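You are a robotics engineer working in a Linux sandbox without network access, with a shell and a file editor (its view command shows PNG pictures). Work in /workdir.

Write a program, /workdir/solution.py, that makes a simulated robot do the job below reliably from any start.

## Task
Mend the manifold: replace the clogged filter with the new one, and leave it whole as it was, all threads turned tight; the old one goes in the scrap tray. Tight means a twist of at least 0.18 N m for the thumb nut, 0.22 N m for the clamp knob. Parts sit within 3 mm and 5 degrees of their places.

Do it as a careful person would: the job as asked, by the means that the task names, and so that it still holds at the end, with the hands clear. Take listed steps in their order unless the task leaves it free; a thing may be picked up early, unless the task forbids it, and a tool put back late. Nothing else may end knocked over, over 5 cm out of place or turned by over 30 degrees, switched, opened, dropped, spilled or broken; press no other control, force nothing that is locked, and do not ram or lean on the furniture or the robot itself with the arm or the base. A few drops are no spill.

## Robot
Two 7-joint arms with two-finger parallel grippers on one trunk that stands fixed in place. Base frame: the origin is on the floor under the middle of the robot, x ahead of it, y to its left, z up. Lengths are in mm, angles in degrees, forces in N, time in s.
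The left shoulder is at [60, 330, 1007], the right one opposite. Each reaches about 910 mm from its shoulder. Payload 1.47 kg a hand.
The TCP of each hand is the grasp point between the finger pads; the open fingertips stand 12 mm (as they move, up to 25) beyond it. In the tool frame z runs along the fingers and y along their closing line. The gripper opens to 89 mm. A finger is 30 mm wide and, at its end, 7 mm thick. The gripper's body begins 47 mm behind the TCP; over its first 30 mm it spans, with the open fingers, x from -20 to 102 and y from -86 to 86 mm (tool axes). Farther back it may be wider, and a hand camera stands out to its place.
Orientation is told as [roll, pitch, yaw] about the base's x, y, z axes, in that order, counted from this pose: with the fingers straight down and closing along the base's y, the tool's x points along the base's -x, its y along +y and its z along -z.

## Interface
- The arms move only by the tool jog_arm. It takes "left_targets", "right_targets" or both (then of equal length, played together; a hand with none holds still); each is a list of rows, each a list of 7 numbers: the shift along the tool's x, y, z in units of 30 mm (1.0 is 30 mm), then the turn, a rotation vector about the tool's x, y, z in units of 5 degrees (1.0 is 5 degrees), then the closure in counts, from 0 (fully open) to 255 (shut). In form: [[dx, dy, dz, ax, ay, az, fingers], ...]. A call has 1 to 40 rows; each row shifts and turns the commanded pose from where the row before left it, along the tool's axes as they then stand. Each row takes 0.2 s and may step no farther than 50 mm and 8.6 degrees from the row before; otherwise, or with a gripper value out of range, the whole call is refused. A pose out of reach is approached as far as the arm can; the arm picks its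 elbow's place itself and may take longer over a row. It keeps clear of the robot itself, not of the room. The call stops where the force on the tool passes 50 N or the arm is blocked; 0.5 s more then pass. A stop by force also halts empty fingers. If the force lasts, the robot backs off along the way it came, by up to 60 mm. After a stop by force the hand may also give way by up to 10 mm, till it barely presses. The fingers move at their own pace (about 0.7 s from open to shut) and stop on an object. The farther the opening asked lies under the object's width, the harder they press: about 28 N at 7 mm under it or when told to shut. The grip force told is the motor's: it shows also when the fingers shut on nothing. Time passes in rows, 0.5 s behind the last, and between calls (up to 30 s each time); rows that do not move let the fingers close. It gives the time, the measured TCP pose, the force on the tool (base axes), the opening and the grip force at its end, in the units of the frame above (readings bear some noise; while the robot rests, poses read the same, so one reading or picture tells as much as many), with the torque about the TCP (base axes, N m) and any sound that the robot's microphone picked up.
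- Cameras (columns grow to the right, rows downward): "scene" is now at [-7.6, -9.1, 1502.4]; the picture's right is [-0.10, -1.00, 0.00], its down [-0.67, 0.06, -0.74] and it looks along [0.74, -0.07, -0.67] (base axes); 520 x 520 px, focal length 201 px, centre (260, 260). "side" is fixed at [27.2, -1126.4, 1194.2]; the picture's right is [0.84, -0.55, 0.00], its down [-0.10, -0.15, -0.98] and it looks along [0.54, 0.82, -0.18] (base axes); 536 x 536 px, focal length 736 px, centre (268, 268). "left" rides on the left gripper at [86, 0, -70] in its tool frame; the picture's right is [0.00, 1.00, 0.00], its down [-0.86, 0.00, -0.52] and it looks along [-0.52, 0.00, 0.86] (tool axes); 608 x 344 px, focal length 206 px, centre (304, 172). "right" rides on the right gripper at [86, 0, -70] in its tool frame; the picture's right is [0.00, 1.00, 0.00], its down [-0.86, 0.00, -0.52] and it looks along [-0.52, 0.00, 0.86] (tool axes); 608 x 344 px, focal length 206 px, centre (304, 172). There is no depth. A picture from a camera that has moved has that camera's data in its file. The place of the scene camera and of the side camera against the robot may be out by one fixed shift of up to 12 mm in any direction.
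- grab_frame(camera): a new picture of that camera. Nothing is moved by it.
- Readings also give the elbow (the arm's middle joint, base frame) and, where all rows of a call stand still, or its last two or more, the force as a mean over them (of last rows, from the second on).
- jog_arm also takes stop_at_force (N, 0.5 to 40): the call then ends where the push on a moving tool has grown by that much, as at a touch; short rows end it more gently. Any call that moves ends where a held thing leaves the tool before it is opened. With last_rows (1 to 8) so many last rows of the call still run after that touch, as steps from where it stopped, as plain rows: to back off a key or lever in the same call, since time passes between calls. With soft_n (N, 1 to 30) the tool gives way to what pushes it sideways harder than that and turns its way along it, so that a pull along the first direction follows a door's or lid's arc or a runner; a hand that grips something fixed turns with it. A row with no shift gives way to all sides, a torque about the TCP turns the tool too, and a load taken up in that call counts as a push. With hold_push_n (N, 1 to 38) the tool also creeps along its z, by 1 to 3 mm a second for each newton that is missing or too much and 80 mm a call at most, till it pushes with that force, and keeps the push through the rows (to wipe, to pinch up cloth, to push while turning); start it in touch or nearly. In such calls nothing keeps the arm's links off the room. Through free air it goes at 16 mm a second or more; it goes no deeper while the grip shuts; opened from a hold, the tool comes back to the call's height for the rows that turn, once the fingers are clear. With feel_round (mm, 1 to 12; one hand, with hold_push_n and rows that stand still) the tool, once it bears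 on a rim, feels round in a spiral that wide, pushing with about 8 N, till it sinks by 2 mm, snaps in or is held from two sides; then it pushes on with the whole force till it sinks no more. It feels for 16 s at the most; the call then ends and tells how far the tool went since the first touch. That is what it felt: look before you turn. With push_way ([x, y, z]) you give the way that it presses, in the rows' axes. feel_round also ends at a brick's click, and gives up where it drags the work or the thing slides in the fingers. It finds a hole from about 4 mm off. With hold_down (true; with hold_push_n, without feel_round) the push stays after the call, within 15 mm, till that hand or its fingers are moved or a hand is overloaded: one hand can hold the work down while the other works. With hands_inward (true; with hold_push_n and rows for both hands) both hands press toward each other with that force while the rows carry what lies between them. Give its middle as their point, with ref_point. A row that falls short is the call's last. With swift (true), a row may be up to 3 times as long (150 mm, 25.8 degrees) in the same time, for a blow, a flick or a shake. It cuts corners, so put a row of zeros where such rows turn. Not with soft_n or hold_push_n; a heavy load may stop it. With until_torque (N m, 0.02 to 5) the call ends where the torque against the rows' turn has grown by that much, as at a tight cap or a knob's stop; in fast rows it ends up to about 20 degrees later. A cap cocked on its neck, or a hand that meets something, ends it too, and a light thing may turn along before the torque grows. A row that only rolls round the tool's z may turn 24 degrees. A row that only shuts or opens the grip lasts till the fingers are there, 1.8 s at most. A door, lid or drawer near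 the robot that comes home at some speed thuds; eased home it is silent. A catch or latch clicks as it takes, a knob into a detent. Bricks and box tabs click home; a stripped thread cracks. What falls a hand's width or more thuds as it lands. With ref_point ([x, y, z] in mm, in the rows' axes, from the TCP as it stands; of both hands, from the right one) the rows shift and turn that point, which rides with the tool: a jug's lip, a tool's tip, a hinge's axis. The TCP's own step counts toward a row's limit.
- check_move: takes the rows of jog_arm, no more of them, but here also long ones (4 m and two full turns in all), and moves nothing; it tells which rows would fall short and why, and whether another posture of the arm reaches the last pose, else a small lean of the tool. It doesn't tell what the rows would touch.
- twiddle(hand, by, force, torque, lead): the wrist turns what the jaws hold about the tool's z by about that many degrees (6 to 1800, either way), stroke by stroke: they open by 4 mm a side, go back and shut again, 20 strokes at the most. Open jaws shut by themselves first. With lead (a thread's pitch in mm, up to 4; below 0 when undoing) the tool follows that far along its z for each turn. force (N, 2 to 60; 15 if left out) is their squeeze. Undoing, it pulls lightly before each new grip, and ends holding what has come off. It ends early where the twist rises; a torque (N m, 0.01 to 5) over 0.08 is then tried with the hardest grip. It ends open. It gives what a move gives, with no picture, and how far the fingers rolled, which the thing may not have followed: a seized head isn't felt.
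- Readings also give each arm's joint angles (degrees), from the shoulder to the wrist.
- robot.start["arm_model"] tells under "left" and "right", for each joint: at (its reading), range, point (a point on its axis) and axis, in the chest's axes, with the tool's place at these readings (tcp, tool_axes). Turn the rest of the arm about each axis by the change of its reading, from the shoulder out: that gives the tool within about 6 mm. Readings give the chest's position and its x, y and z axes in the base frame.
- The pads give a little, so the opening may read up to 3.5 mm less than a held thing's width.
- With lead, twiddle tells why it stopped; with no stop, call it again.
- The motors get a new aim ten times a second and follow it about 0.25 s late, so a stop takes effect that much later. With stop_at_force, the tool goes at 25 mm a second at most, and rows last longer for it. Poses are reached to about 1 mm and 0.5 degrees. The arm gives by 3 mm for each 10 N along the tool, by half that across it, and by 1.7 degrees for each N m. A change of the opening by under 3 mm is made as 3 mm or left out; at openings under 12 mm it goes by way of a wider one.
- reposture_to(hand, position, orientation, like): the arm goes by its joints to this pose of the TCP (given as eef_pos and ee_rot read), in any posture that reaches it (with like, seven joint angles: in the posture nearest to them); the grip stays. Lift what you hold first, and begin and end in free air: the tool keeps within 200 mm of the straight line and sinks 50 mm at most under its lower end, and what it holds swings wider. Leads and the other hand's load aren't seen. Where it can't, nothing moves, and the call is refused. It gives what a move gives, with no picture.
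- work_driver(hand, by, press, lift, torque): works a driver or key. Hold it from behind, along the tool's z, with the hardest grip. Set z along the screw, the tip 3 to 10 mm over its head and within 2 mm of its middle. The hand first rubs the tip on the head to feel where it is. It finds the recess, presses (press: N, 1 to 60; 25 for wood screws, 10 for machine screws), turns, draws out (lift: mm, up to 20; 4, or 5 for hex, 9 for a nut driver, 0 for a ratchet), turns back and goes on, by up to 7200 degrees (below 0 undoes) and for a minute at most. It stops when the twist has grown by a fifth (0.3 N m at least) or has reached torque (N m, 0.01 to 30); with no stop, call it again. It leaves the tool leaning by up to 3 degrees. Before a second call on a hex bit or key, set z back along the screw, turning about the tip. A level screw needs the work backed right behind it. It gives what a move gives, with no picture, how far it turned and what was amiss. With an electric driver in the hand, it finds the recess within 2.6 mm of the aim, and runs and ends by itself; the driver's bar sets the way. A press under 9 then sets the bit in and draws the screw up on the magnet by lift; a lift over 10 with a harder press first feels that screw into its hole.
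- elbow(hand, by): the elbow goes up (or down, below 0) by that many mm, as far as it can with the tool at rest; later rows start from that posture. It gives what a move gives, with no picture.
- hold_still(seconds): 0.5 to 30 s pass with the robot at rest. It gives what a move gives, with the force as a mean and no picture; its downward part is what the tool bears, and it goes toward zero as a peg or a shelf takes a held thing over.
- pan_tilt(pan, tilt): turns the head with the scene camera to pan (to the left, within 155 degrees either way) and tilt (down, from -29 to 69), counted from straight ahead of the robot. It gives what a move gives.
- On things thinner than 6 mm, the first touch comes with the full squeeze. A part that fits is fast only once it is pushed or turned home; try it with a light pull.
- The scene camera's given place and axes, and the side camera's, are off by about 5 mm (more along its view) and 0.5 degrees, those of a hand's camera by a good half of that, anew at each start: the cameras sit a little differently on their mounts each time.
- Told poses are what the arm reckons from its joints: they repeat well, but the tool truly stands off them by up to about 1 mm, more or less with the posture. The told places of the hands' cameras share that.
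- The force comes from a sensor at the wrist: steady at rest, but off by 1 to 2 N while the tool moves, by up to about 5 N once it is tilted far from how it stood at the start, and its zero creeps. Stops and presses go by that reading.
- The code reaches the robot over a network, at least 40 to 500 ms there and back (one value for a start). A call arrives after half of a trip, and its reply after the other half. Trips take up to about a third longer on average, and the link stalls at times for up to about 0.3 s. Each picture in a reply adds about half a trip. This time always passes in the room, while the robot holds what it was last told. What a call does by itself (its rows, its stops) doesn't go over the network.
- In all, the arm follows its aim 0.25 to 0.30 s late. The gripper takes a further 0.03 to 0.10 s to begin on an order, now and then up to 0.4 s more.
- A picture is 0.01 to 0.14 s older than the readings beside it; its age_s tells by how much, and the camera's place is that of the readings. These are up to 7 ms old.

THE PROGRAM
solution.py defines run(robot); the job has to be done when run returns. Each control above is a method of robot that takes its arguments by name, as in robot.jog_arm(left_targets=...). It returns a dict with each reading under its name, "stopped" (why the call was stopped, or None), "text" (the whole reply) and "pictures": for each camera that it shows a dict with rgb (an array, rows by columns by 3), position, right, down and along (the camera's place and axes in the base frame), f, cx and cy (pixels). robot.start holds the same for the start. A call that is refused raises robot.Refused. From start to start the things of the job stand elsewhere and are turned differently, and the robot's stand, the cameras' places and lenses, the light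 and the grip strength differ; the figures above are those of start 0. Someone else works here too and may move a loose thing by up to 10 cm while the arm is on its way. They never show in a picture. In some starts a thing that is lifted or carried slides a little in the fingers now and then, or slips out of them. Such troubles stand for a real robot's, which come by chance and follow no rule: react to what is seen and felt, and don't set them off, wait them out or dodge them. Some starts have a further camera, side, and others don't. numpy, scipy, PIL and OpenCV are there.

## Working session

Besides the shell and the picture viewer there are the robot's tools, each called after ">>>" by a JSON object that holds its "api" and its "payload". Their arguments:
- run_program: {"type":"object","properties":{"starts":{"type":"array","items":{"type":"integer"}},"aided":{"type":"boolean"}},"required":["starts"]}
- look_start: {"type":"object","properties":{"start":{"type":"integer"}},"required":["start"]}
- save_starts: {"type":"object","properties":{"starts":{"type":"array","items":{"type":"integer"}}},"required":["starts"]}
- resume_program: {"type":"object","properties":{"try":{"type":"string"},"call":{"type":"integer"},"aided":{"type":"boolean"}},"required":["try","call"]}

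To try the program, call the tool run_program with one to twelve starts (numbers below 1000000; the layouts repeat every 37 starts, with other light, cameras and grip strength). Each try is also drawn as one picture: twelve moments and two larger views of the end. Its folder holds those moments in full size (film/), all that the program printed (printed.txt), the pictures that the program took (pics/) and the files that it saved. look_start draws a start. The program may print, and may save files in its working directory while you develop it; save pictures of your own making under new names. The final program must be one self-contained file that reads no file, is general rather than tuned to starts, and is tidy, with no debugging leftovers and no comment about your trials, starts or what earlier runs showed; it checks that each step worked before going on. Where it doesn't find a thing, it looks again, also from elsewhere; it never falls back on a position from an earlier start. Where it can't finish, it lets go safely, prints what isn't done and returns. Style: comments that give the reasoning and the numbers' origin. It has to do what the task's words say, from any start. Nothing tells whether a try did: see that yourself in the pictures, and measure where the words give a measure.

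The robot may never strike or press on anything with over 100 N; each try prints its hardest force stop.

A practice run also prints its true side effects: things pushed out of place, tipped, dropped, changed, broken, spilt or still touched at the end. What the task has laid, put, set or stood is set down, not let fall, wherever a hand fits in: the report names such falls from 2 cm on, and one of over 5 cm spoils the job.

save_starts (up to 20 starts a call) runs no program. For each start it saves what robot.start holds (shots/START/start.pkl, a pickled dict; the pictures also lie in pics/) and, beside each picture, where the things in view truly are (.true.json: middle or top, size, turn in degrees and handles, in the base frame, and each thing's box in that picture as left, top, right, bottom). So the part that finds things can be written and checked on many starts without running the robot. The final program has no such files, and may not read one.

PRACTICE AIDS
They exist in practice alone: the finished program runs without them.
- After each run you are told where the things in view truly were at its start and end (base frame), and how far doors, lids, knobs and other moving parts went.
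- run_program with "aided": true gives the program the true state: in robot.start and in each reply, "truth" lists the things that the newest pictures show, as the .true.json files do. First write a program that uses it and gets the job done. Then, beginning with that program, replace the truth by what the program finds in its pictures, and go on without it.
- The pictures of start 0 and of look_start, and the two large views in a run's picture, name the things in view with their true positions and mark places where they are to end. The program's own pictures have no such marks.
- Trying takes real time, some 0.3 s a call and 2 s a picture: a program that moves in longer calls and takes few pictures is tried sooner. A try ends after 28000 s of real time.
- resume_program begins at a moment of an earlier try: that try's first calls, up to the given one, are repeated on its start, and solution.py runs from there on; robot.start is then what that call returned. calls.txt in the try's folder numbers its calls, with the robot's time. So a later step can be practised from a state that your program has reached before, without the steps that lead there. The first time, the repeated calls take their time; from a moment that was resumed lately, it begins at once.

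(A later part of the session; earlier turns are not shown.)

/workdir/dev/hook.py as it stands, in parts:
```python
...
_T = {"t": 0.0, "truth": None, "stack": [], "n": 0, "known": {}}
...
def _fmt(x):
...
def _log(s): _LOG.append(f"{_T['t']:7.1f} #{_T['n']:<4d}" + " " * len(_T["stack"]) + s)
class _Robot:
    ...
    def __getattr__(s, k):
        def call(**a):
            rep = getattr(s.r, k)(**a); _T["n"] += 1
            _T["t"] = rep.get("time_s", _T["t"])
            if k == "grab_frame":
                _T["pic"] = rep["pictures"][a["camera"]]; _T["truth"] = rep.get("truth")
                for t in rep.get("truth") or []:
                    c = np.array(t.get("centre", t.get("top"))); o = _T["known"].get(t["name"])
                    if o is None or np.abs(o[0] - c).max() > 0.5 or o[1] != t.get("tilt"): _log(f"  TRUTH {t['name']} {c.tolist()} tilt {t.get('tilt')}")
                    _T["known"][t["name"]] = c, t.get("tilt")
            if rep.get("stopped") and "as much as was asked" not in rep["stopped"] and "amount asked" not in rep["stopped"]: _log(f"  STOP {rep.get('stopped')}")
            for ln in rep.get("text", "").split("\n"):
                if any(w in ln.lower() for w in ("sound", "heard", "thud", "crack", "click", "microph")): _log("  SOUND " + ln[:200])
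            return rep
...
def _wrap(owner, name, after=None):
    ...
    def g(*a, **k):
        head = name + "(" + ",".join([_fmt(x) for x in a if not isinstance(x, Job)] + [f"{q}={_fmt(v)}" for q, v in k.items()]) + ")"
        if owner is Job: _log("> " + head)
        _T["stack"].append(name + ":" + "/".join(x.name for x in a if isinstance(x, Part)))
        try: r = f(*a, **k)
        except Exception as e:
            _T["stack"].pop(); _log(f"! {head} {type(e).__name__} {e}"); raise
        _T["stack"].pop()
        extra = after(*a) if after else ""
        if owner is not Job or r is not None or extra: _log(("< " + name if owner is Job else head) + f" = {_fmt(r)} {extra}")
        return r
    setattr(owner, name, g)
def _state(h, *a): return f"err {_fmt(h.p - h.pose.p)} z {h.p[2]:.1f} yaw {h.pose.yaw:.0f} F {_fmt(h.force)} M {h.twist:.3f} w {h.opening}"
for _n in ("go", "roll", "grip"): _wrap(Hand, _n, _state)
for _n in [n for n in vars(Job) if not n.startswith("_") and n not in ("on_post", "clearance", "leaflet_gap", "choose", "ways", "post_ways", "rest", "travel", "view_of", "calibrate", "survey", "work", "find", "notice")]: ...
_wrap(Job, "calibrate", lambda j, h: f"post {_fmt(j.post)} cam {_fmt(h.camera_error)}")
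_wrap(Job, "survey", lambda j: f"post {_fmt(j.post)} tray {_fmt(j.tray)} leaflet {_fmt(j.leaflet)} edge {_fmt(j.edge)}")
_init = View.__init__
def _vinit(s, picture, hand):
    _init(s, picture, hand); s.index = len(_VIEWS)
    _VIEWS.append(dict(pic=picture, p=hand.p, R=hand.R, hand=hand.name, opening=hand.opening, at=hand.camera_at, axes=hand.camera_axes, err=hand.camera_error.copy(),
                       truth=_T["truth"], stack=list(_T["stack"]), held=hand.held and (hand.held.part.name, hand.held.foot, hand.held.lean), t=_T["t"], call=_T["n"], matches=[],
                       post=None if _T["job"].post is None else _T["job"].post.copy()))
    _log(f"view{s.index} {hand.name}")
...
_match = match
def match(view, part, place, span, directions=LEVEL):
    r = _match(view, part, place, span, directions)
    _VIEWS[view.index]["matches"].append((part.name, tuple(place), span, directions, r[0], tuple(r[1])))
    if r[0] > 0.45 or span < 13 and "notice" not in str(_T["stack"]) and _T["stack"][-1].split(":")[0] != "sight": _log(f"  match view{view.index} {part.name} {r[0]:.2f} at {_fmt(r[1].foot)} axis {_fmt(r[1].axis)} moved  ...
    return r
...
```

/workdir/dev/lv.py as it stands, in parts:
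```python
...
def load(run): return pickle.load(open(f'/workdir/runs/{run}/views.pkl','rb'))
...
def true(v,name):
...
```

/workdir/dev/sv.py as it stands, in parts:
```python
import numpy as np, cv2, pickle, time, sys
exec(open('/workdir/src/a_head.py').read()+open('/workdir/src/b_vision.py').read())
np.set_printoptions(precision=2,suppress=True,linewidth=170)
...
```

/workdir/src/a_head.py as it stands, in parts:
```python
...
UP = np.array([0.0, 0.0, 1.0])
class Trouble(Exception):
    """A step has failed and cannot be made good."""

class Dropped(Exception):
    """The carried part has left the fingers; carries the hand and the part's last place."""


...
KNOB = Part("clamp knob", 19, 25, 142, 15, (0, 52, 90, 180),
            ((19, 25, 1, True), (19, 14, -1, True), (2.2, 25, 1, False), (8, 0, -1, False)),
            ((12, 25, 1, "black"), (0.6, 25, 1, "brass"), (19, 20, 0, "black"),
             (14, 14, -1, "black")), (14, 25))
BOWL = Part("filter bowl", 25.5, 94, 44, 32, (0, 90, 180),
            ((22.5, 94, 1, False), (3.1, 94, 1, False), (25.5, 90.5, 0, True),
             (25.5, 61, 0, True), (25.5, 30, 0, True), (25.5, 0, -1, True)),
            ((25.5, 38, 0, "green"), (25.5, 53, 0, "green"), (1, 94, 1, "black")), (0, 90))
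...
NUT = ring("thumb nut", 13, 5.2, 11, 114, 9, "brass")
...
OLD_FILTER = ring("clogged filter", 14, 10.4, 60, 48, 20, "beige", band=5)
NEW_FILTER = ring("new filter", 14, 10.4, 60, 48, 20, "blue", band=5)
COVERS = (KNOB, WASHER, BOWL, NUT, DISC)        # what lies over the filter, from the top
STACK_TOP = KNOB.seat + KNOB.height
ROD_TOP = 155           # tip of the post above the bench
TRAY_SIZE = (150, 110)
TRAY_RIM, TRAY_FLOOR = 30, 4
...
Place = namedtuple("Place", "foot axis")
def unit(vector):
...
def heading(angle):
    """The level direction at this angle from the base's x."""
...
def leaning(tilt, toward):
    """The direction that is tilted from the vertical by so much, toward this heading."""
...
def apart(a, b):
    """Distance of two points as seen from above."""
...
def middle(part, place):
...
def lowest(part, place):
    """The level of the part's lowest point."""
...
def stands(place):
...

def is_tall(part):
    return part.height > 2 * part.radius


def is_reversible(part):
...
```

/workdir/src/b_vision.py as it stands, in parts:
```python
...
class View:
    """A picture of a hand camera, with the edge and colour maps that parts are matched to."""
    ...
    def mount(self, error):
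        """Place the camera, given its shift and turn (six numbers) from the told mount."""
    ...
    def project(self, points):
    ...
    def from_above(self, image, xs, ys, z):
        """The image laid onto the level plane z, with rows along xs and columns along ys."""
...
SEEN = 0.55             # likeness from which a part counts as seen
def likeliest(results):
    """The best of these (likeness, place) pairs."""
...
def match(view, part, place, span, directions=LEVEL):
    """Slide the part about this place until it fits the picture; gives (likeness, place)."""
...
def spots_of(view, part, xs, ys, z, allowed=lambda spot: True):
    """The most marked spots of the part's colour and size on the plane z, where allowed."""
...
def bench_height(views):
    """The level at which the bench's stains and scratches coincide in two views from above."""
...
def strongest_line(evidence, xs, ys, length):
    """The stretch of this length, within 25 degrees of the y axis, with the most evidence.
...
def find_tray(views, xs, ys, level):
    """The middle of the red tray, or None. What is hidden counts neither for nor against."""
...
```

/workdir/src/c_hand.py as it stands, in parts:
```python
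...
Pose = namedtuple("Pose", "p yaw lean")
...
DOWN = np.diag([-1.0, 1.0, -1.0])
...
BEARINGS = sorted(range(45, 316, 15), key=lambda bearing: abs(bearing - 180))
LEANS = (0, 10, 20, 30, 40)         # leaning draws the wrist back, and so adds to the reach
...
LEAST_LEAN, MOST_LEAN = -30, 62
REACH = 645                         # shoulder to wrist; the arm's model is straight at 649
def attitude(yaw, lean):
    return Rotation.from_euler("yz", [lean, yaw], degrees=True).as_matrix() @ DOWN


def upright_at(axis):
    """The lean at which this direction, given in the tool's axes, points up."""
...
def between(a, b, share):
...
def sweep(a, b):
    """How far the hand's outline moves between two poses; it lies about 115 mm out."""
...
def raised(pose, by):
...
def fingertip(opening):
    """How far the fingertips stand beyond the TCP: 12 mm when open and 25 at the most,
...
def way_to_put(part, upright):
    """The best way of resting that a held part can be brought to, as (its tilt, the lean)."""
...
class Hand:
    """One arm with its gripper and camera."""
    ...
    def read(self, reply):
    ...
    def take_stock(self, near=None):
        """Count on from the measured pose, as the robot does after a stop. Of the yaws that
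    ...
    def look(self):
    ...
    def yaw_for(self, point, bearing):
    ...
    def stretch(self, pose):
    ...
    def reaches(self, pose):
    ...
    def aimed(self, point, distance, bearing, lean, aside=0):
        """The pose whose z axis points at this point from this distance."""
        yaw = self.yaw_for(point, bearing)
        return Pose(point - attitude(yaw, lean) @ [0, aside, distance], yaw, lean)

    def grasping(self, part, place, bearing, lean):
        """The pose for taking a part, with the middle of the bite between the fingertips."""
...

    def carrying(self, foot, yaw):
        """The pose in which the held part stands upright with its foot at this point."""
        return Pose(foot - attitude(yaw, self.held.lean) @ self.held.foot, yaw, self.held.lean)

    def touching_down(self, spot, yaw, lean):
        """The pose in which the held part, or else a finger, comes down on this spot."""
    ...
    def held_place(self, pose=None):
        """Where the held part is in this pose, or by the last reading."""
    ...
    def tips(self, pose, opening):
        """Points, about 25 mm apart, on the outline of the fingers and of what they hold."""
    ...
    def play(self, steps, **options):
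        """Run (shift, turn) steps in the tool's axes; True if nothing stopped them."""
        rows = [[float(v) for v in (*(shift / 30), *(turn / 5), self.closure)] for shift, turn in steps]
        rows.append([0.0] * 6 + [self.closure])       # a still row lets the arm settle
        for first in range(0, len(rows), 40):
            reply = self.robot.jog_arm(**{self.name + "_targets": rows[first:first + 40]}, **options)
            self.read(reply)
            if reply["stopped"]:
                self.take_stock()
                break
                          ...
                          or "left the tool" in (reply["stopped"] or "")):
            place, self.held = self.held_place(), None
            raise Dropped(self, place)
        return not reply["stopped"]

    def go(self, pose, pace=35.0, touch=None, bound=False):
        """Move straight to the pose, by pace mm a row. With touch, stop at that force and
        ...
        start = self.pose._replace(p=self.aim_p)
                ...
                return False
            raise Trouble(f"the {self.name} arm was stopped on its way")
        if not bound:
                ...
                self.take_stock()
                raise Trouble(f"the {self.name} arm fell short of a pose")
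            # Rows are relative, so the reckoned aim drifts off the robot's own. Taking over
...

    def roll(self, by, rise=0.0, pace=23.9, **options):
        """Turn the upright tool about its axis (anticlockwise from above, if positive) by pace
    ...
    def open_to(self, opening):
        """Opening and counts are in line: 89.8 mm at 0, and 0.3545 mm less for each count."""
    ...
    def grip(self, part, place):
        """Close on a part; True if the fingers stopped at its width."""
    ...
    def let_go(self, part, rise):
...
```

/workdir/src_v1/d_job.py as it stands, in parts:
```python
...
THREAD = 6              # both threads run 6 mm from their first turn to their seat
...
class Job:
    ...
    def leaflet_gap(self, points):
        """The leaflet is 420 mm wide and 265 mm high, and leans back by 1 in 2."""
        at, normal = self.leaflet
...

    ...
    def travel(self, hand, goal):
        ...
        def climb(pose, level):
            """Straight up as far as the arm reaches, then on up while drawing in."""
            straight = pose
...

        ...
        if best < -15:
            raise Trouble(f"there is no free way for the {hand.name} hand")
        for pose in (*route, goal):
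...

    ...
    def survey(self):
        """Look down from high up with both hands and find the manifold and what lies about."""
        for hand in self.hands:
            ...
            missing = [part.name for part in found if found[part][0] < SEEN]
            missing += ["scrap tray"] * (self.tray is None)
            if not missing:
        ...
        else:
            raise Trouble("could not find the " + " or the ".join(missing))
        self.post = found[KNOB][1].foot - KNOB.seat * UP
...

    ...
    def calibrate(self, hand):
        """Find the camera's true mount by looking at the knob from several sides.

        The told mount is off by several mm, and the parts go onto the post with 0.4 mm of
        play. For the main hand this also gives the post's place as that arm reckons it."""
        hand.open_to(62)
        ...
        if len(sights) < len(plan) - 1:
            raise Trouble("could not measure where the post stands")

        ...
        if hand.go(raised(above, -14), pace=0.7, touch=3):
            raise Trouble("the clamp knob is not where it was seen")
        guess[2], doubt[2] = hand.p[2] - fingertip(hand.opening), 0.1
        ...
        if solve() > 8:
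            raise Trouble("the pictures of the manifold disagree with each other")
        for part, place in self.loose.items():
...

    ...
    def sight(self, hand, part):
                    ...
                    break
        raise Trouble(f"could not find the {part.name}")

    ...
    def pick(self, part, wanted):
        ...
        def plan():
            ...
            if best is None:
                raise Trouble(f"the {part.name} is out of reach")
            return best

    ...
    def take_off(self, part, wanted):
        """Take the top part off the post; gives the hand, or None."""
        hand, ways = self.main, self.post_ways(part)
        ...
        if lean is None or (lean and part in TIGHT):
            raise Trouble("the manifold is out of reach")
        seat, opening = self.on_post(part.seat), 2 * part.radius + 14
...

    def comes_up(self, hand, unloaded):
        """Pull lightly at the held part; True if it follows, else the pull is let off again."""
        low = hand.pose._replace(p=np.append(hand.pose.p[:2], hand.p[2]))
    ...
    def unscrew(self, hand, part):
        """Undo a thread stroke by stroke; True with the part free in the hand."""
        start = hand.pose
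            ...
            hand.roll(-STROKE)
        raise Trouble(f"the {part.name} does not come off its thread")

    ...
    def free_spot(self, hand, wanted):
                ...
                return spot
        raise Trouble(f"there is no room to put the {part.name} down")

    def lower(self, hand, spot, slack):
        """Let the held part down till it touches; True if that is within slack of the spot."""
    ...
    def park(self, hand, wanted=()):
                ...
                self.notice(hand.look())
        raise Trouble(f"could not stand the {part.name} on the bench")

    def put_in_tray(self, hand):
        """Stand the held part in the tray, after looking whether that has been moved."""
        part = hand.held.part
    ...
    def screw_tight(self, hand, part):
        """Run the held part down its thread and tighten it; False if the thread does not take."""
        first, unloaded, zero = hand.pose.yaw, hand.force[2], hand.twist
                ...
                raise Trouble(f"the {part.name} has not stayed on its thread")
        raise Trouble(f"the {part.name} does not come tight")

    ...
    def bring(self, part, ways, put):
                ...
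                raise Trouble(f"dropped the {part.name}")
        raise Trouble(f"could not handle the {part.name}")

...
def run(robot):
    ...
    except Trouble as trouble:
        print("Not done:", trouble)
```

```bash
cd /workdir; awk '/put_on_post/{c++} c>=5 && c<=6' runs/013_start0/trace.txt | cut -c1-175 | head -110
```

```text
  566.2 #313  > put_on_post(right)
  568.4 #314   go(right,([640.57 -329.62 946.18],-179.97,0)) = True err [-0.47 0.32 0.42] z 946.6 yaw -180 F [-0.20 0.10 0.60] M 0.010 w 26.0
  573.5 #315   go(right,([689.88 -99.74 946.18],-24.91,0)) = True err [-0.18 0.54 -0.88] z 945.3 yaw -25 F [0.10 -0.30 0.00] M 0.010 w 26.0
  574.6 #316   go(right,([689.88 -99.74 936.60],-24.91,0)) = True err [-0.18 -0.36 0.60] z 937.2 yaw -25 F [-0.20 0.00 0.40] M 0.010 w 26.0
  574.6 #316   > check_grip(right)
  574.6 #317      TRUTH thumb nut [689.0, -100.0, 917.0] tilt 0
  574.6 #317    view45 right
  574.6 #317    > seen_in_hand(view45)
  574.6 #317       match view45 thumb nut 0.77 at [689.49 -100.10 911.77] axis [0.00 0.00 1.00] moved [0.00 0.01 1.84]
  574.6 #317    < seen_in_hand = 1.84 
  574.6 #317   < check_grip = view45 
  575.9 #318   go(right,([689.88 -99.74 924.60],-24.91,0)) = True err [0.02 0.14 0.10] z 924.7 yaw -25 F [-0.20 -0.30 0.40] M 0.010 w 26.0
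  586.2 #320   go(right,([689.88 -99.74 880.60],-24.91,0),pace=1.00,touch=5,bound=True) = False err [0.00 0.00 0.00] z 885.3 yaw -25 F [0.50 -0.20 1.30] M 0.000 w 26.0
  586.2 #320   > screw_tight(right,thumb nut)
  590.7 #321    roll(right,-270,-1.75,23.90,until_torque=0.08) = True err [-0.30 0.20 0.65] z 884.2 yaw -295 F [-0.30 -0.20 0.90] M 0.030 w 26.0
  595.1 #323    roll(right,270.00) = True err [-0.20 0.00 0.35] z 883.9 yaw -25 F [-0.40 -0.60 0.90] M 0.030 w 38.0
  596.1 #324    go(right,([689.71 -99.66 885.43],-24.60,0)) = True err [0.49 0.26 0.37] z 885.8 yaw -25 F [0.20 -0.20 0.80] M 0.020 w 38.0
  598.0 #325    grip(right,thumb nut,[689.71 -99.66 858.58]) = True err [-0.41 0.16 -0.53] z 884.9 yaw -25 F [0.80 0.40 0.70] M 0.010 w 26.0
  601.7 #326    roll(right,-270,-1.75,23.90,until_torque=0.08) = True err [-0.01 -0.04 0.32] z 884.0 yaw -295 F [-1.30 -2.50 0.80] M 0.040 w 26.0
  601.7 #326    > comes_up(right,0.80)
  602.8 #327     go(right,([689.71 -99.66 888.00],-294.60,0),bound=True) = True err [-0.01 -0.04 -3.90] z 884.1 yaw -295 F [1.70 -0.50 -7.60] M -0.020 w 26.0
  603.9 #328     go(right,([689.71 -99.66 884.00],-294.60,0),bound=True) = True err [-0.01 -0.14 0.00] z 884.0 yaw -295 F [-1.10 -0.80 -0.50] M -0.010 w 26.0
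  603.9 #328    < comes_up = False 
  609.1 #330    roll(right,270.00) = True err [-0.21 -0.24 0.00] z 884.0 yaw -25 F [0.00 -0.40 0.60] M 0.020 w 38.0
  610.2 #331    go(right,([689.71 -99.66 884.68],-24.60,0)) = True err [-0.11 -0.14 0.42] z 885.1 yaw -25 F [0.00 -0.40 0.80] M 0.010 w 38.0
  611.5 #332    grip(right,thumb nut,[689.71 -99.66 857.83]) = True err [-0.01 0.26 0.42] z 885.1 yaw -25 F [0.70 0.80 0.50] M 0.030 w 26.0
  615.1 #333    roll(right,-270,-0.75,23.90,until_torque=0.08) = True err [-0.01 -0.24 0.07] z 884.0 yaw -295 F [-0.30 -0.30 0.70] M -0.010 w 26.0
  619.5 #335    roll(right,270.00) = True err [-0.01 -0.04 0.07] z 884.0 yaw -25 F [0.30 -0.50 0.90] M 0.020 w 38.0
  620.6 #336    go(right,([689.71 -99.66 883.93],-24.60,0)) = True err [-0.01 0.06 -0.03] z 883.9 yaw -25 F [0.00 -0.20 0.90] M 0.010 w 38.0
  621.9 #337    grip(right,thumb nut,[689.71 -99.66 857.08]) = True err [0.09 0.26 -0.03] z 883.9 yaw -25 F [0.50 0.10 1.10] M 0.020 w 26.0
  625.6 #338    roll(right,-270,-0.75,23.90,until_torque=0.08) = True err [0.09 0.06 -0.48] z 882.7 yaw -295 F [-0.10 -0.30 0.60] M -0.030 w 26.0
  630.0 #340    roll(right,270.00) = True err [-0.11 -0.04 -0.88] z 882.3 yaw -25 F [-0.10 -0.30 0.70] M 0.010 w 38.0
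  631.0 #341    go(right,([689.71 -99.66 883.18],-24.60,0)) = True err [-0.11 -0.04 -0.58] z 882.6 yaw -25 F [0.10 -0.50 0.60] M 0.010 w 38.0
  632.7 #342    grip(right,thumb nut,[689.71 -99.66 856.33]) = True err [-0.01 0.26 -0.58] z 882.6 yaw -25 F [-0.30 0.00 1.10] M 0.010 w 26.0
  636.8 #343    roll(right,-270,-0.75,23.90,until_torque=0.08) = True err [-0.11 -0.24 -0.83] z 881.6 yaw -295 F [0.60 -0.20 0.90] M -0.010 w 26.0
  641.1 #345    roll(right,270.00) = True err [-0.41 -0.14 -0.63] z 881.8 yaw -25 F [0.00 -0.60 0.80] M 0.010 w 38.0
  642.2 #346    go(right,([689.71 -99.66 882.43],-24.60,0)) = True err [-0.41 -0.14 -0.63] z 881.8 yaw -25 F [0.10 -0.40 0.70] M 0.010 w 38.0
  643.3 #347    grip(right,thumb nut,[689.71 -99.66 855.58]) = True err [-0.21 0.26 -0.53] z 881.9 yaw -25 F [1.20 0.50 0.90] M 0.020 w 25.6
  647.8 #348    roll(right,-270,-0.75,23.90,until_torque=0.08) = True err [-0.01 -0.34 -0.88] z 880.8 yaw -295 F [-0.40 -0.20 1.10] M -0.020 w 25.6
  652.1 #350    roll(right,270.00) = True err [-0.01 -0.14 -0.78] z 880.9 yaw -25 F [-0.10 -0.40 0.60] M 0.010 w 38.0
  653.2 #351    go(right,([689.71 -99.66 881.68],-24.60,0)) = True err [-0.21 -0.24 -1.08] z 880.6 yaw -25 F [-0.10 -0.40 1.00] M 0.010 w 38.0
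  654.9 #352    grip(right,thumb nut,[689.71 -99.66 854.83]) = True err [-0.01 0.16 -0.88] z 880.8 yaw -25 F [-0.20 -0.50 1.20] M 0.010 w 25.6
  664.5 #353    roll(right,-270,-0.75,8,until_torque=0.08) = True err [-0.01 -0.34 -1.33] z 879.6 yaw -295 F [-0.10 -0.70 -1.00] M -0.020 w 25.6
  669.7 #355    roll(right,270.00) = True err [-0.31 0.36 -0.13] z 880.8 yaw -25 F [-0.20 -0.70 1.00] M 0.010 w 37.6
  670.8 #356    go(right,([689.71 -99.66 880.93],-24.60,0)) = True err [-0.31 0.26 0.67] z 881.6 yaw -25 F [0.00 -0.60 1.10] M 0.010 w 37.6
  672.4 #357    grip(right,thumb nut,[689.71 -99.66 854.08]) = True err [-0.31 0.16 0.87] z 881.8 yaw -25 F [-0.20 -0.60 1.10] M 0.010 w 25.6
  681.3 #358    roll(right,-270,-0.75,8,until_torque=0.08) = False err [0.00 0.00 0.00] z 881.0 yaw -251 F [-0.30 -1.70 1.00] M -0.060 w 25.2
  682.4 #359    roll(right,-3) = True err [0.00 0.00 -0.10] z 880.9 yaw -254 F [-0.30 -1.10 1.20] M 0.120 w 25.2
  683.4 #360    roll(right,-3) = True err [0.00 0.10 -0.10] z 880.9 yaw -257 F [-0.70 -0.90 1.20] M 0.120 w 25.2
  684.5 #361    roll(right,-3) = True err [0.00 0.20 -0.10] z 880.9 yaw -260 F [-0.40 -1.00 1.30] M 0.160 w 25.2
  685.6 #362    roll(right,-3) = True err [0.00 0.20 -0.10] z 880.9 yaw -263 F [-0.20 -0.60 0.90] M 0.190 w 25.2
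  686.7 #363    roll(right,-3) = True err [0.00 0.10 -0.10] z 880.9 yaw -266 F [1.00 -0.50 1.00] M 0.160 w 25.2
  687.8 #364    roll(right,-3) = True err [0.00 0.20 -0.10] z 880.9 yaw -269 F [1.20 -0.60 1.00] M 0.200 w 25.2
  688.9 #365    roll(right,-3) = True err [0.10 0.30 -0.10] z 880.9 yaw -272 F [-1.20 -1.40 2.10] M 0.250 w 25.2
  690.0 #366    roll(right,-3) = True err [0.10 0.50 -0.10] z 880.9 yaw -275 F [-0.50 -0.60 1.30] M 0.270 w 25.2
  691.0 #367    roll(right,-3) = True err [0.20 0.50 -0.10] z 880.9 yaw -278 F [-1.10 -1.00 1.80] M 0.320 w 25.2
  691.0 #367   < screw_tight = True 
  691.0 #367   > let_go(right,47.10)
  694.0 #369    go(right,([690.00 -99.50 928.10],-277.70,0.30),pace=10) = True err [-0.50 0.30 0.20] z 928.3 yaw -278 F [-0.40 -0.60 0.70] M 0.010 w 39.6
  694.0 #370     TRUTH thumb nut [690.0, -100.0, 859.0] tilt 0
  694.0 #370   view46 right
  694.0 #370     match view46 thumb nut 0.73 at [689.71 -99.66 851.93] axis [0.00 0.00 1.00] moved [0.00 0.00 -1.40]
  694.0 #370  < put_on_post = True 
  694.0 #370 > bring(filter bowl,fn,fn)
  694.0 #370  > pick(filter bowl,((right,0),(right,10),(right,20),(right,30),(right,40)))
  694.0 #370   > sight(right,filter bowl)
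  695.4 #371    go(right,([690.00 -99.50 943.10],-277.70,0.30)) = True err [0.10 0.60 -0.50] z 942.6 yaw -278 F [0.00 -1.00 1.10] M 0.010 w 39.6
  699.9 #372    go(right,([618.32 26.30 943.10],-147.46,10)) = True err [-0.22 0.40 0.10] z 943.2 yaw -147 F [-0.10 -0.70 1.20] M 0.030 w 39.6
  701.0 #373    go(right,([618.32 26.30 934.05],-147.46,10)) = True err [0.28 0.10 -0.15] z 933.9 yaw -147 F [-0.30 -0.60 1.10] M 0.040 w 39.6
  701.0 #374    view47 right
  701.0 #374      match view47 clamp knob 0.62 at [661.61 -253.45 739.33] axis [0.00 0.00 1.00] moved [-0.23 -4.22 0.00]
  701.0 #374      match view47 fiber washer 0.79 at [752.77 -245.87 739.33] axis [0.00 0.00 1.00] moved [0.43 -5.97 0.00]
  701.0 #374      match view47 filter bowl 0.91 at [641.25 40.31 739.33] axis [0.00 0.00 1.00] moved [0.97 0.00 0.00]
  706.0 #376   go(right,([641.25 40.31 869.33],-57.50,0)) = True err [-0.45 -0.61 -0.73] z 868.6 yaw -58 F [-0.10 -0.70 1.30] M 0.020 w 70.5
  706.0 #377   view48 right
  706.0 #377     match view48 filter bowl 0.89 at [641.37 39.67 739.33] axis [0.00 0.00 1.00] moved [0.13 -0.64 0.00]
  707.3 #378   go(right,([641.25 40.31 884.33],-57.50,0)) = True err [0.15 0.29 2.07] z 886.4 yaw -58 F [0.20 -0.50 2.30] M 0.020 w 70.5
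  710.6 #379   go(right,([641.25 40.31 884.33],-147.50,0)) = True err [0.05 -0.21 -1.23] z 883.1 yaw -148 F [0.10 -0.50 1.30] M 0.020 w 70.5
  711.7 #380   go(right,([641.25 40.31 869.33],-147.50,0)) = True err [0.45 -0.01 -0.03] z 869.3 yaw -148 F [-0.10 -0.60 1.00] M 0.010 w 70.5
  711.7 #381   view49 right
  711.7 #381     match view49 filter bowl 0.92 at [640.13 40.18 739.33] axis [0.00 0.00 1.00] moved [-1.12 -0.13 0.00]
  713.0 #382   go(right,([640.80 40.53 863.76],-147.47,0)) = True err [-0.30 -0.23 -0.16] z 863.6 yaw -147 F [-0.10 -0.80 1.40] M 0.020 w 70.5
  716.5 #383   go(right,([640.80 40.53 825.76],-147.47,0),pace=3,touch=6) = True err [0.10 -0.33 -0.16] z 825.6 yaw -147 F [-0.20 -0.90 1.20] M 0.000 w 70.5
  717.6 #384   go(right,([640.80 40.53 823.76],-147.47,0)) = True err [-0.00 0.57 0.14] z 823.9 yaw -147 F [-0.20 -0.80 1.10] M 0.010 w 70.5
  718.9 #385   grip(right,filter bowl,[640.80 40.53 739.33]) = True err [-0.00 0.67 0.54] z 824.3 yaw -147 F [0.40 -0.50 1.80] M 0.010 w 50.1
  718.9 #386     TRUTH filter bowl [641.0, 41.0, 787.0] tilt 0
  718.9 #386   view50 right
  718.9 #386   > seen_in_hand(view50)
  718.9 #386      match view50 filter bowl 0.85 at [640.57 40.88 740.81] axis [-0.01 -0.00 1.00] moved [-0.01 -0.00 1.48]
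  718.9 #386   < seen_in_hand = 1.48 
  720.6 #387   go(right,([640.80 40.53 838.76],-147.47,0),pace=5) = True err [0.10 -0.33 -0.16] z 838.6 yaw -147 F [-0.10 -0.80 -0.60] M 0.020 w 50.1
  720.6 #387  < pick = right 
```

```bash
cd /workdir; python3 - <<'E'
import re
p='src/a_head.py'; s=open(p).read()
s=s.replace('''class Dropped(Exception):
    """The carried part has left the fingers; carries the hand and the part's last place."""
''','''class Mishap(Trouble):
    """A move has gone wrong, but the step may be tried again."""


class Dropped(Trouble):
    """The carried part has left the fingers."""

    def __init__(self, hand, part, place):
        super().__init__(f"the {part.name} slipped from the fingers")
        self.hand, self.part, self.place = hand, part, place
''')
s=s.replace('''TRAY_SIZE = (150, 110)''','''THREAD = 6              # both threads run this far from their first turn to their seat
TIGHT = {NUT: 0.18, KNOB: 0.22}     # the twists that the task asks for
TRAY_SIZE = (150, 110)''')
s=s.replace('''def is_tall(part):''','''def landing(part):
    """The height at which a part that is let down the post comes to rest."""
    return part.seat + THREAD * (part in TIGHT)


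def is_tall(part):''')
open(p,'w').write(s)
p='src/c_hand.py'; s=open(p).read()
s=s.replace('''    return Rotation.from_euler("yz", [lean, yaw], degrees=True).as_matrix() @ DOWN
''','''    """The tool's axes, as columns."""
    return np.column_stack([-leaning(90 + lean, yaw), heading(yaw + 90), -leaning(lean, yaw)])
''')
s=s.replace('''            place, self.held = self.held_place(), None
            raise Dropped(self, place)
''','''            dropped, self.held = Dropped(self, self.held.part, self.held_place()), None
            raise dropped
''')
s=s.replace('raise Trouble(f"the {self.name} arm was stopped','raise Mishap(f"the {self.name} arm was stopped').replace('raise Trouble(f"the {self.name} arm fell','raise Mishap(f"the {self.name} arm fell')
s=s.replace('''        return Pose(point - attitude(yaw, lean) @ [0, aside, distance], yaw, lean)''','''        return Pose(point - attitude(yaw, lean) @ [0, self.side * aside, distance], yaw, lean)''')
s=s.replace('''    def carrying(self, foot, yaw):''','''    def can_lift(self, part, foot, lean, by):
        """Whether the arm reaches a part that stands here, and lifts it by so much."""
        grasp = self.grasping(part, Place(foot, UP), 180, lean)
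        return max(self.stretch(grasp), self.stretch(raised(grasp, by))) < REACH - 3

    def carrying(self, foot, yaw):''')
open(p,'w').write(s)
E
cat > src/d_bench.py <<'E'

# ---------------------------------------------------------------------------------------
# Keeping clear

class Bench:
    """What is known of the things on the bench, and the free ways between them."""

    def __init__(self, post, tray, leaflet, edge):
        self.post = post                            # where the post's axis meets the bench
        self.tray = tray                            # middle of the tray's floor
        self.leaflet, self.edge = leaflet, edge     # lines, each as (middle, normal)
        self.stack = {part: part.seat for part in (*COVERS, OLD_FILTER)}    # heights on the post
        self.loose = {}                             # places of the parts that lie elsewhere

    @property
    def level(self):
        return self.post[2]

    def on_post(self, height):
        return Place(self.post + height * UP, UP)

    def place_of(self, part):
        return self.on_post(self.stack[part]) if part in self.stack else self.loose[part]

    def is_stood(self, part):
        """Whether the part stands on the bare bench, where pictures measure it exactly."""
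        place = self.loose.get(part)
        return place is not None and stands(place) and abs(place.foot[2] - self.level) < 0.5

    def in_tray(self, part):
        place = self.place_of(part)
        return (apart(middle(part, place), self.tray) < TRAY_SIZE[1] / 2
                and lowest(part, place) < self.level + TRAY_RIM / 2)

    def forget(self, part):
        self.stack.pop(part, None)
        self.loose.pop(part, None)

    def note(self, part, place):
        self.forget(part)
        if apart(place.foot, self.post) < 3 and stands(place):
            # Pictures give heights to 3 mm; within that, a place where it can rest is meant.
            height = place.foot[2] - self.level
            rest = min(part.seat, landing(part), key=lambda rest: abs(rest - height))
            self.stack[part] = rest if abs(rest - height) < 3 else height
        else:
            self.loose[part] = place

    def presume(self, part, place):
        """Till it is seen again, a part is taken to stand right under where it was held."""
        spot = middle(part, place)
        floor = self.tray[2] if apart(spot, self.tray) < TRAY_SIZE[1] / 2 else self.level
        self.note(part, self.on_post(landing(part)) if apart(spot, self.post) < 12
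                  else Place(np.append(spot[:2], floor), UP))

    def spots(self, view, part, near, span, height):
        """Spots of the part's colour within span of a point that no other thing accounts for."""
        xs, ys = (np.arange(-span, span, 2.0) + c for c in near[:2])
        return spots_of(view, part, xs, ys, self.level + height, lambda spot: (
            self.leaflet_gap(spot) > 0 and self.edge_gap(spot) > -20
            and not self.is_taken(spot, but=part)))

    def is_taken(self, spot, but):
        return any(apart(spot, middle(part, place)) < part.radius + 5
                   for part, place in self.loose.items() if part is not but)

    def edge_gap(self, points):
        return (points - self.edge[0]) @ self.edge[1]

    def leaflet_gap(self, points):
        """The leaflet is 420 mm wide and 265 mm high, and leans back by 1 in 2."""
        at, normal = self.leaflet
        height, along = points[..., 2] - self.level, np.array([-normal[1], normal[0], 0])
        return np.maximum.reduce([0.9 * (0.5 * height - (points - at) @ normal),
                                  abs((points - at) @ along) - 215, height - 270])

    def gap(self, points, but=None):
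        """Distance of these points from the nearest thing on the bench."""
        # Upright cylinders as (middle of the top, radius): the manifold's plate, its block with
        # the ports, the post (thickened, lest it slip between the points), the tray, the parts.
        things = [(self.post + top * UP, radius) for top, radius in ((10, 82), (42, 60), (ROD_TOP, 14))]
        things.append((self.tray + (TRAY_RIM - TRAY_FLOOR) * UP, np.hypot(*TRAY_SIZE) / 2))
        for part in (*self.stack, *self.loose):
            if part is not but:
                foot, axis = self.place_of(part)
                upper = foot + part.radius * np.hypot(*axis[:2]) * UP
                things += [(upper + share * part.height * axis, part.radius) for share in (0, 0.5, 1)]
        tops, radii = (np.array(column) for column in zip(*things))
        gaps = np.maximum(apart(points[:, None], tops) - radii, points[:, 2:] - tops[:, 2])
        return min(gaps.min(), self.leaflet_gap(points).min())

    def clearance(self, hand, pose):
        """Distance of the hand in this pose, and of what it holds, from everything."""
        points = np.vstack([hand.tips(pose, hand.opening), hand.body(pose)])
        return min(self.gap(points), points[:, 2].min() - self.level)

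    def working_room(self, hand, pose, opening, part):
        """The same for a hand whose fingers are meant to be at the bench and at this part."""
        body = hand.body(pose)
        return min(self.gap(hand.tips(pose, opening), but=part), self.gap(body),
                   body[:, 2].min() - self.level)

    def clear_above(self, hand, pose, room):
        """The pose, raised till it has this much room or the arm's reach ends."""
        while self.clearance(hand, pose) < room and hand.reaches(raised(pose, 5)):
            pose = raised(pose, 5)
        return pose

    def route(self, hand, goal):
        """Poses that lead up, across and down to the goal, no higher than need be; or None."""
        start = hand.pose
        limit = max(REACH + 2, hand.stretch(start) + 1)

        def climb(pose, level):
            """Straight up as far as the arm reaches, then on up while drawing in."""
            straight = hand.above(pose, level - pose.p[2])
            top = raised(straight, max(level - straight.p[2], 0))
            for _ in range(60):
                if hand.stretch(top) > REACH:
                    top = top._replace(p=top.p + 3 * unit((hand.shoulder - top.p) * [1, 1, 0]))
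            return [straight, top]

        def is_free(way, slack):
            path = (between(a, b, share) for a, b in zip(way, way[1:])
                    for share in np.linspace(0, 1, int(sweep(a, b) / 10) + 2))
            # At speed the arm strays by some 10 mm from its line; near the ends it does not.
            return all(hand.stretch(pose) < limit and self.clearance(hand, pose) + slack
                       > min(20, 5 + 0.2 * min(sweep(pose, way[0]), sweep(pose, way[-1])))
                       for pose in path)

        least = min(start.p[2], goal.p[2])
        if not hand.held and apart(start.p, goal.p) > 80:
            # An empty hand goes over the tallest part, wherever that may have been moved.
            least = max(least, self.level + BOWL.height + 40)
        for slack, level in product((0, 8, 15), np.arange(least, max(least, self.level + 350) + 1, 5)):
            way = climb(start, level) + climb(goal, level)[::-1]
            if is_free(way, slack):
                return way + [goal]
        return None

    def free_spots(self, part, cost):
        """Spots for this part, ordered by the given cost and by their want of room."""
        xs, ys = np.arange(-200, 200, 10.0), np.arange(-500, 500, 10.0)
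        spots = self.post + np.stack(np.meshgrid(xs, ys, [0]), -1).reshape(-1, 3)
        # The hand's body sweeps 112 mm round a part and its fingers 55 mm; the body clears
        # whatever is lower than 60 mm. A part that rolls should stay on the bench.
        gaps = [apart(spots, self.post) - 150, apart(spots, self.tray) - 150,
                self.leaflet_gap(spots) - 110, self.edge_gap(spots) - 95]
        for other, place in self.loose.items():
            tallest = max(part.height, other.height)
            room = 145 if tallest > 60 else 100 if tallest > 30 else 80
            gaps.append(apart(spots, middle(other, place)) - room)
        return spots[np.argsort(cost(spots) - 30 * np.minimum(np.min(gaps, 0), 0))]
E
cat > src/e_scout.py <<'E'


# ---------------------------------------------------------------------------------------
# Finding

class Scout:
    """Moves the hands about the bench and finds things with their cameras."""

    def __init__(self, robot):
        self.hands = [Hand(robot, "left"), Hand(robot, "right")]
        self.main = None                # the hand that works at the post
        self.bench = None

    def nearest(self, point):
        return sorted(self.hands, key=lambda hand: apart(hand.shoulder, point))

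    def follow_route(self, hand, goal):
        route = self.bench.route(hand, goal)
        if route is None:
            raise Mishap(f"there is no free way for the {hand.name} hand")
        for pose in route:
            if sweep(hand.pose, pose) > 0.01:
                # Near the bench a part goes slowly, so that it stays upright if it slips.
                slow = hand.held and max(hand.pose.p[2], pose.p[2]) < self.bench.level + 170
                hand.go(pose, pace=18 if slow else 35)

    def send_home(self, hand):
        if sweep(hand.pose, hand.home) > 10:
            self.follow_route(hand, hand.home)

    def travel(self, hand, goal):
        """Only one hand is over the bench at a time."""
        for other in self.hands:
            if other is not hand:
                self.send_home(other)
        self.follow_route(hand, goal)

    def view_of(self, hands, point, distance, bearings=BEARINGS, leans=LEANS, aside=0):
        """A picture with this point ahead of the fingers, from farther off where there is no
        room; None if none of these hands gets there."""
        for more, hand, lean, bearing in product((0, 50, 110), hands, leans, bearings):
            pose = hand.aimed(point, distance + more, bearing, lean, aside)
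            if hand.reaches(pose) and self.bench.clearance(hand, pose) >= 8:
                self.travel(hand, pose)
                return hand.look()
        return None

    def survey(self):
        """Look down from high up with both hands and find the manifold and what lies about."""
        for hand in self.hands:
            # Half a turn of the wrist, taken while moving out, leaves the other hand room.
            hand.open_to(6)
            hand.go(Pose(hand.shoulder + [440, -50 * hand.side, 95], hand.side * 90.0, 0.0))
        views, level = [], None
        xs, ys = np.arange(350, 1000, 3.0), np.arange(-650, 650, 3.0)
        for ahead, inward in ((630, 70), (550, 150), (590, -30)):
            for hand in self.hands:
                # At a lean of 31 degrees the camera looks straight down.
                hand.go(Pose(hand.shoulder + [ahead, -inward * hand.side, 65], hand.side * 180.0, 31.0))
                views.append(hand.look())
            level = level or bench_height(views)
            found = {part: likeliest(match(view, part, Place(np.append(spot[:2], foot), UP), 20)
                                     for view in views
                                     for spot in spots_of(view, part, xs, ys, foot + part.height))
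                     for part, foot in ((KNOB, level + KNOB.seat), (NEW_FILTER, level))}
            tray = find_tray(views, xs, ys, level)
            missing = [part.name for part in found if found[part][0] < SEEN]
            missing += ["scrap tray"] * (tray is None)
            if not missing:
                break
        else:
            raise Trouble("could not find the " + " or the ".join(missing))
        post = found[KNOB][1].foot - KNOB.seat * UP
        self.bench = Bench(post, tray, find_leaflet(views, post, ys), find_edge(views, post, ys))
        self.bench.note(NEW_FILTER, found[NEW_FILTER][1])
        self.main = self.nearest(post)[0]
        for hand in self.nearest(post):
            self.calibrate(hand)

    def calibrate(self, hand):
        """Find the camera's true mount by looking at the knob from several sides.

        The told mount is off by several mm, and the parts go onto the post with 0.4 mm of
        play. For the main hand this also gives the post's place as that arm reckons it."""
        bench, is_main = self.bench, hand is self.main
        hand.open_to(62)
        # (distance, bearing, leans, aside): the views off to the sides show the camera's
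        # error along its axis; those round the upright tool show the rest.
        plan = [(110, 180, (25, 35, 45), 0), (60, 180, (15, 35, 45), -45), (60, 180, (15, 35, 45), 45)]
        plan += [(32, bearing, (0,), 0) for bearing in (300, 180, 60) if is_main]
        guess, doubt = bench.on_post(STACK_TOP).foot, np.full(3, 10.0 if is_main else 1.0)
        sights = []

        def misfit(x):
            misses = []
            for view, pixel in sights:
                view.mount(x[3:])
                misses += list((view.project(x[:3]) - pixel) / 0.25)
            # The mount is told to about 2 mm (5 along the view) and 0.3 degrees.
            return [*misses, *((x[:3] - guess) / doubt), *(x[3:] / [2, 2, 5, 0.3, 0.3, 0.3])]

        def solve():
            x = least_squares(misfit, np.append(guess, hand.camera_error)).x
            hand.camera_error = x[3:]
            if is_main:
                bench.post = x[:3] - STACK_TOP * UP
            return np.abs(misfit(x)[:2 * len(sights)]).max()

        for distance, bearing, leans, aside in plan:
            view = self.view_of([hand], bench.on_post(STACK_TOP).foot, distance, [bearing], leans, aside)
            likeness, place = match(view, KNOB, bench.on_post(KNOB.seat), 25) if view else (0, None)
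            if likeness > 0.35:         # seen from right above, the black knob shines
                sights.append((view, view.project(place.foot + KNOB.height * UP)))
                solve()
        if not is_main:
            return
        if len(sights) < len(plan) - 1:
            raise Trouble("could not measure where the post stands")

        # Pictures give the height to a millimetre or two; the washer needs better, so feel it.
        hand.open_to(14)
        above = hand.aimed(bench.on_post(STACK_TOP).foot, fingertip(14) + 7, 60, 0)
        hand.go(above)
        if hand.go(raised(above, -14), pace=0.7, touch=3):
            raise Trouble("the clamp knob is not where it was seen")
        guess[2], doubt[2] = hand.p[2] - fingertip(hand.opening), 0.1
        hand.go(above)
        if solve() > 8:
            raise Trouble("the pictures of the manifold disagree with each other")
        bench.loose[NEW_FILTER].foot[2] = bench.level
        bench.tray[2] = bench.level + TRAY_FLOOR

    def find(self, view, part, span):
        """Whether a loose part shows upright within span of its last place; notes where."""
        bench, last = self.bench, self.bench.loose[part]
        likeness, place = match(view, part, last, 8)
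        if likeness < SEEN:
            likeness, place = likeliest(
                match(view, part, Place(np.append(spot[:2], bench.level), UP), 12 + part.radius)
                for spot in bench.spots(view, part, last.foot, span, part.patches[0][1]))
        if likeness > SEEN:
            bench.note(part, place)
        return likeness > SEEN

    def notice(self, view):
        """Note which loose parts this picture shows, and where; one may be 100 mm off."""
        return [part for part in list(self.bench.loose)
                if self.bench.is_stood(part) and self.find(view, part, 130)]

    def sight(self, hands, part):
        """Whether a loose part still stands at or near its last place."""
        view = self.view_of(hands, middle(part, self.bench.loose[part]), 150, leans=LEANS[1:])
        return view is not None and part in self.notice(view)

    def seen_on_post(self, view, part):
        span = (ROD_TOP - part.seat) / 2 + 3
        return match(view, part, self.bench.on_post((ROD_TOP + part.seat) / 2), span, UP[None])

    def suspects(self, part):
        """Points at which a lost part may be: its last place, and then whatever looks like
        it in pictures from farther and farther round."""
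        bench = self.bench
        last = middle(part, bench.place_of(part))
        yield last
        below = np.append(last[:2], bench.level)
        outlooks = [(below, BEARINGS)]
        outlooks += [(below + reach * heading(angle), BEARINGS[turn:])
                     for reach, turn in ((110, 0), (260, 5)) for angle in (0, 90, 180, 270)]
        for point, bearings in outlooks:
            view = self.view_of(self.nearest(point), point, 200, bearings, LEANS[1:])
            if view:
                results = [fit([view], part, spot, 10 + part.height / 3, bench.level) for spot
                           in bench.spots(view, part, point, 350, (part.radius + part.height / 2) / 2)]
                results.append(self.seen_on_post(view, part))
                for likeness, place in sorted(results, key=lambda result: -result[0]):
                    if likeness > 0.4:
                        yield middle(part, place)

    def examine(self, part, centre):
        """Look at this point from two sides; gives (likeness, place) of the part there."""
        views = []
        for side in (-1, 1):
            bearings = sorted(BEARINGS, key=lambda bearing: abs(bearing - 180 - 45 * side))[:5]
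            views.append(self.view_of(self.nearest(centre), centre, 45 + part.height / 2,
                                      bearings, aside=35 * side))
        if None in views:
            return 0, None
        likeness, place = fit(views, part, centre, 15 + part.height / 4, self.bench.level)
        if self.bench.is_taken(middle(part, place), but=part):
            likeness = 0
        # On the post a part has but one way to move, which makes that match the surer one.
        (first, upper), (second, lower) = (self.seen_on_post(view, part) for view in views)
        threaded = np.sqrt(first * second)
        if abs(upper.foot[2] - lower.foot[2]) < 4 and threaded > max(likeness - 0.1, 0.45):
            return max(threaded, likeness), Place((upper.foot + lower.foot) / 2, UP)
        return likeness, place

    def locate(self, part):
        """Find a part that is not where it should be, whichever way it lies, and note that."""
        for hand in self.hands:
            hand.open_to(70)
        tried, best = [], (0.45, None)      # a faint likeness will do if there is no better
        for centre in self.suspects(part):
            if all(np.linalg.norm(centre - other) > 12 for other in tried):
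                tried.append(centre)
                best = likeliest([best, self.examine(part, centre)])
                if best[0] > 0.62:
                    break
        if best[1] is None:
            raise Trouble(f"could not find the {part.name}")
        self.bench.note(part, best[1])
E
cat >> src/b_vision.py <<'E'

def find_leaflet(views, post, ys):
    """The leaflet's foot is a step from grey to white behind the manifold."""
    xs = np.arange(post[0] + 70, post[0] + 500, 3.0)
    step = 0
    for view in views:
        light, shown = (view.from_above(m, xs, ys, post[2]) for m in (np.log(view.grey + 0.1), view.free))
        step += np.clip(light[6:] - light[:-6], -0.2, 0.2) * (shown[6:] * shown[:-6] > 0.99)
    return strongest_line(np.float32(step), xs[3:-3], ys, 420)


def find_edge(views, post, ys):
    """The bench's front edge is a thin line of bare wood before the manifold."""
    xs = np.arange(post[0] - 400, post[0] - 40, 3.0)
    wood = sum(view.from_above(np.clip(view.rgb[..., 0] - view.rgb[..., 2], 0, 0.4) * view.free,
                               xs, ys, post[2]) for view in views)
    return strongest_line(wood - cv2.blur(wood, (1, 11)), xs, ys, 900)


E
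rm src/d_job.py
cat > src/f_job.py <<'E'


# ---------------------------------------------------------------------------------------
# The job

STROKE = 270            # one stroke of the wrist ...
ADVANCE = 0.75          # ... moves a part this far: the threads are right-handed, 1 mm a turn
CARRY = 40              # parts travel just above the tray's rim, where a slip does little harm
# Rings of sideways offsets to try when a part catches on the post. The bores have 0.4 mm of
# play and the post's ends are chamfered, so rings 0.8 mm apart leave no gaps.
SEARCH = [[np.zeros(3)]] * 2 + [[0.8 * n * heading(angle) for angle in np.arange(0, 360, 60 / n)]
                                for n in (1, 2, 3)]


class Job(Scout):
    """Takes the parts and puts them."""

    def __init__(self, robot):
        super().__init__(robot)
        self.missed = []                # grasps that have failed on the present part
        self.seen_when_taken = None

    # Which grips suit a purpose

    def suits_post(self, part, hand, lean):
        """Threads need an upright tool, and so do flat parts, which have no wall to lean on."""
        steepest = LEANS[-1] if part.height > 30 else 0
        return (hand is self.main and -1 < lean < steepest + 1 and hand.can_lift(
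            part, self.bench.on_post(part.seat).foot, lean, ROD_TOP + 15 - part.seat))

    def suits_tray(self, part, hand, lean):
        return -1 < lean < LEANS[-1] + 1 and hand.can_lift(part, self.bench.tray, lean, 110)

    # Taking

    def best_grasp(self, part, suits, opening):
        """The best way to take a loose part, as (hand, bearing, lean, the part's place)."""
        place = self.bench.loose[part]
        ends = [place]
        if is_reversible(part) and not stands(place):
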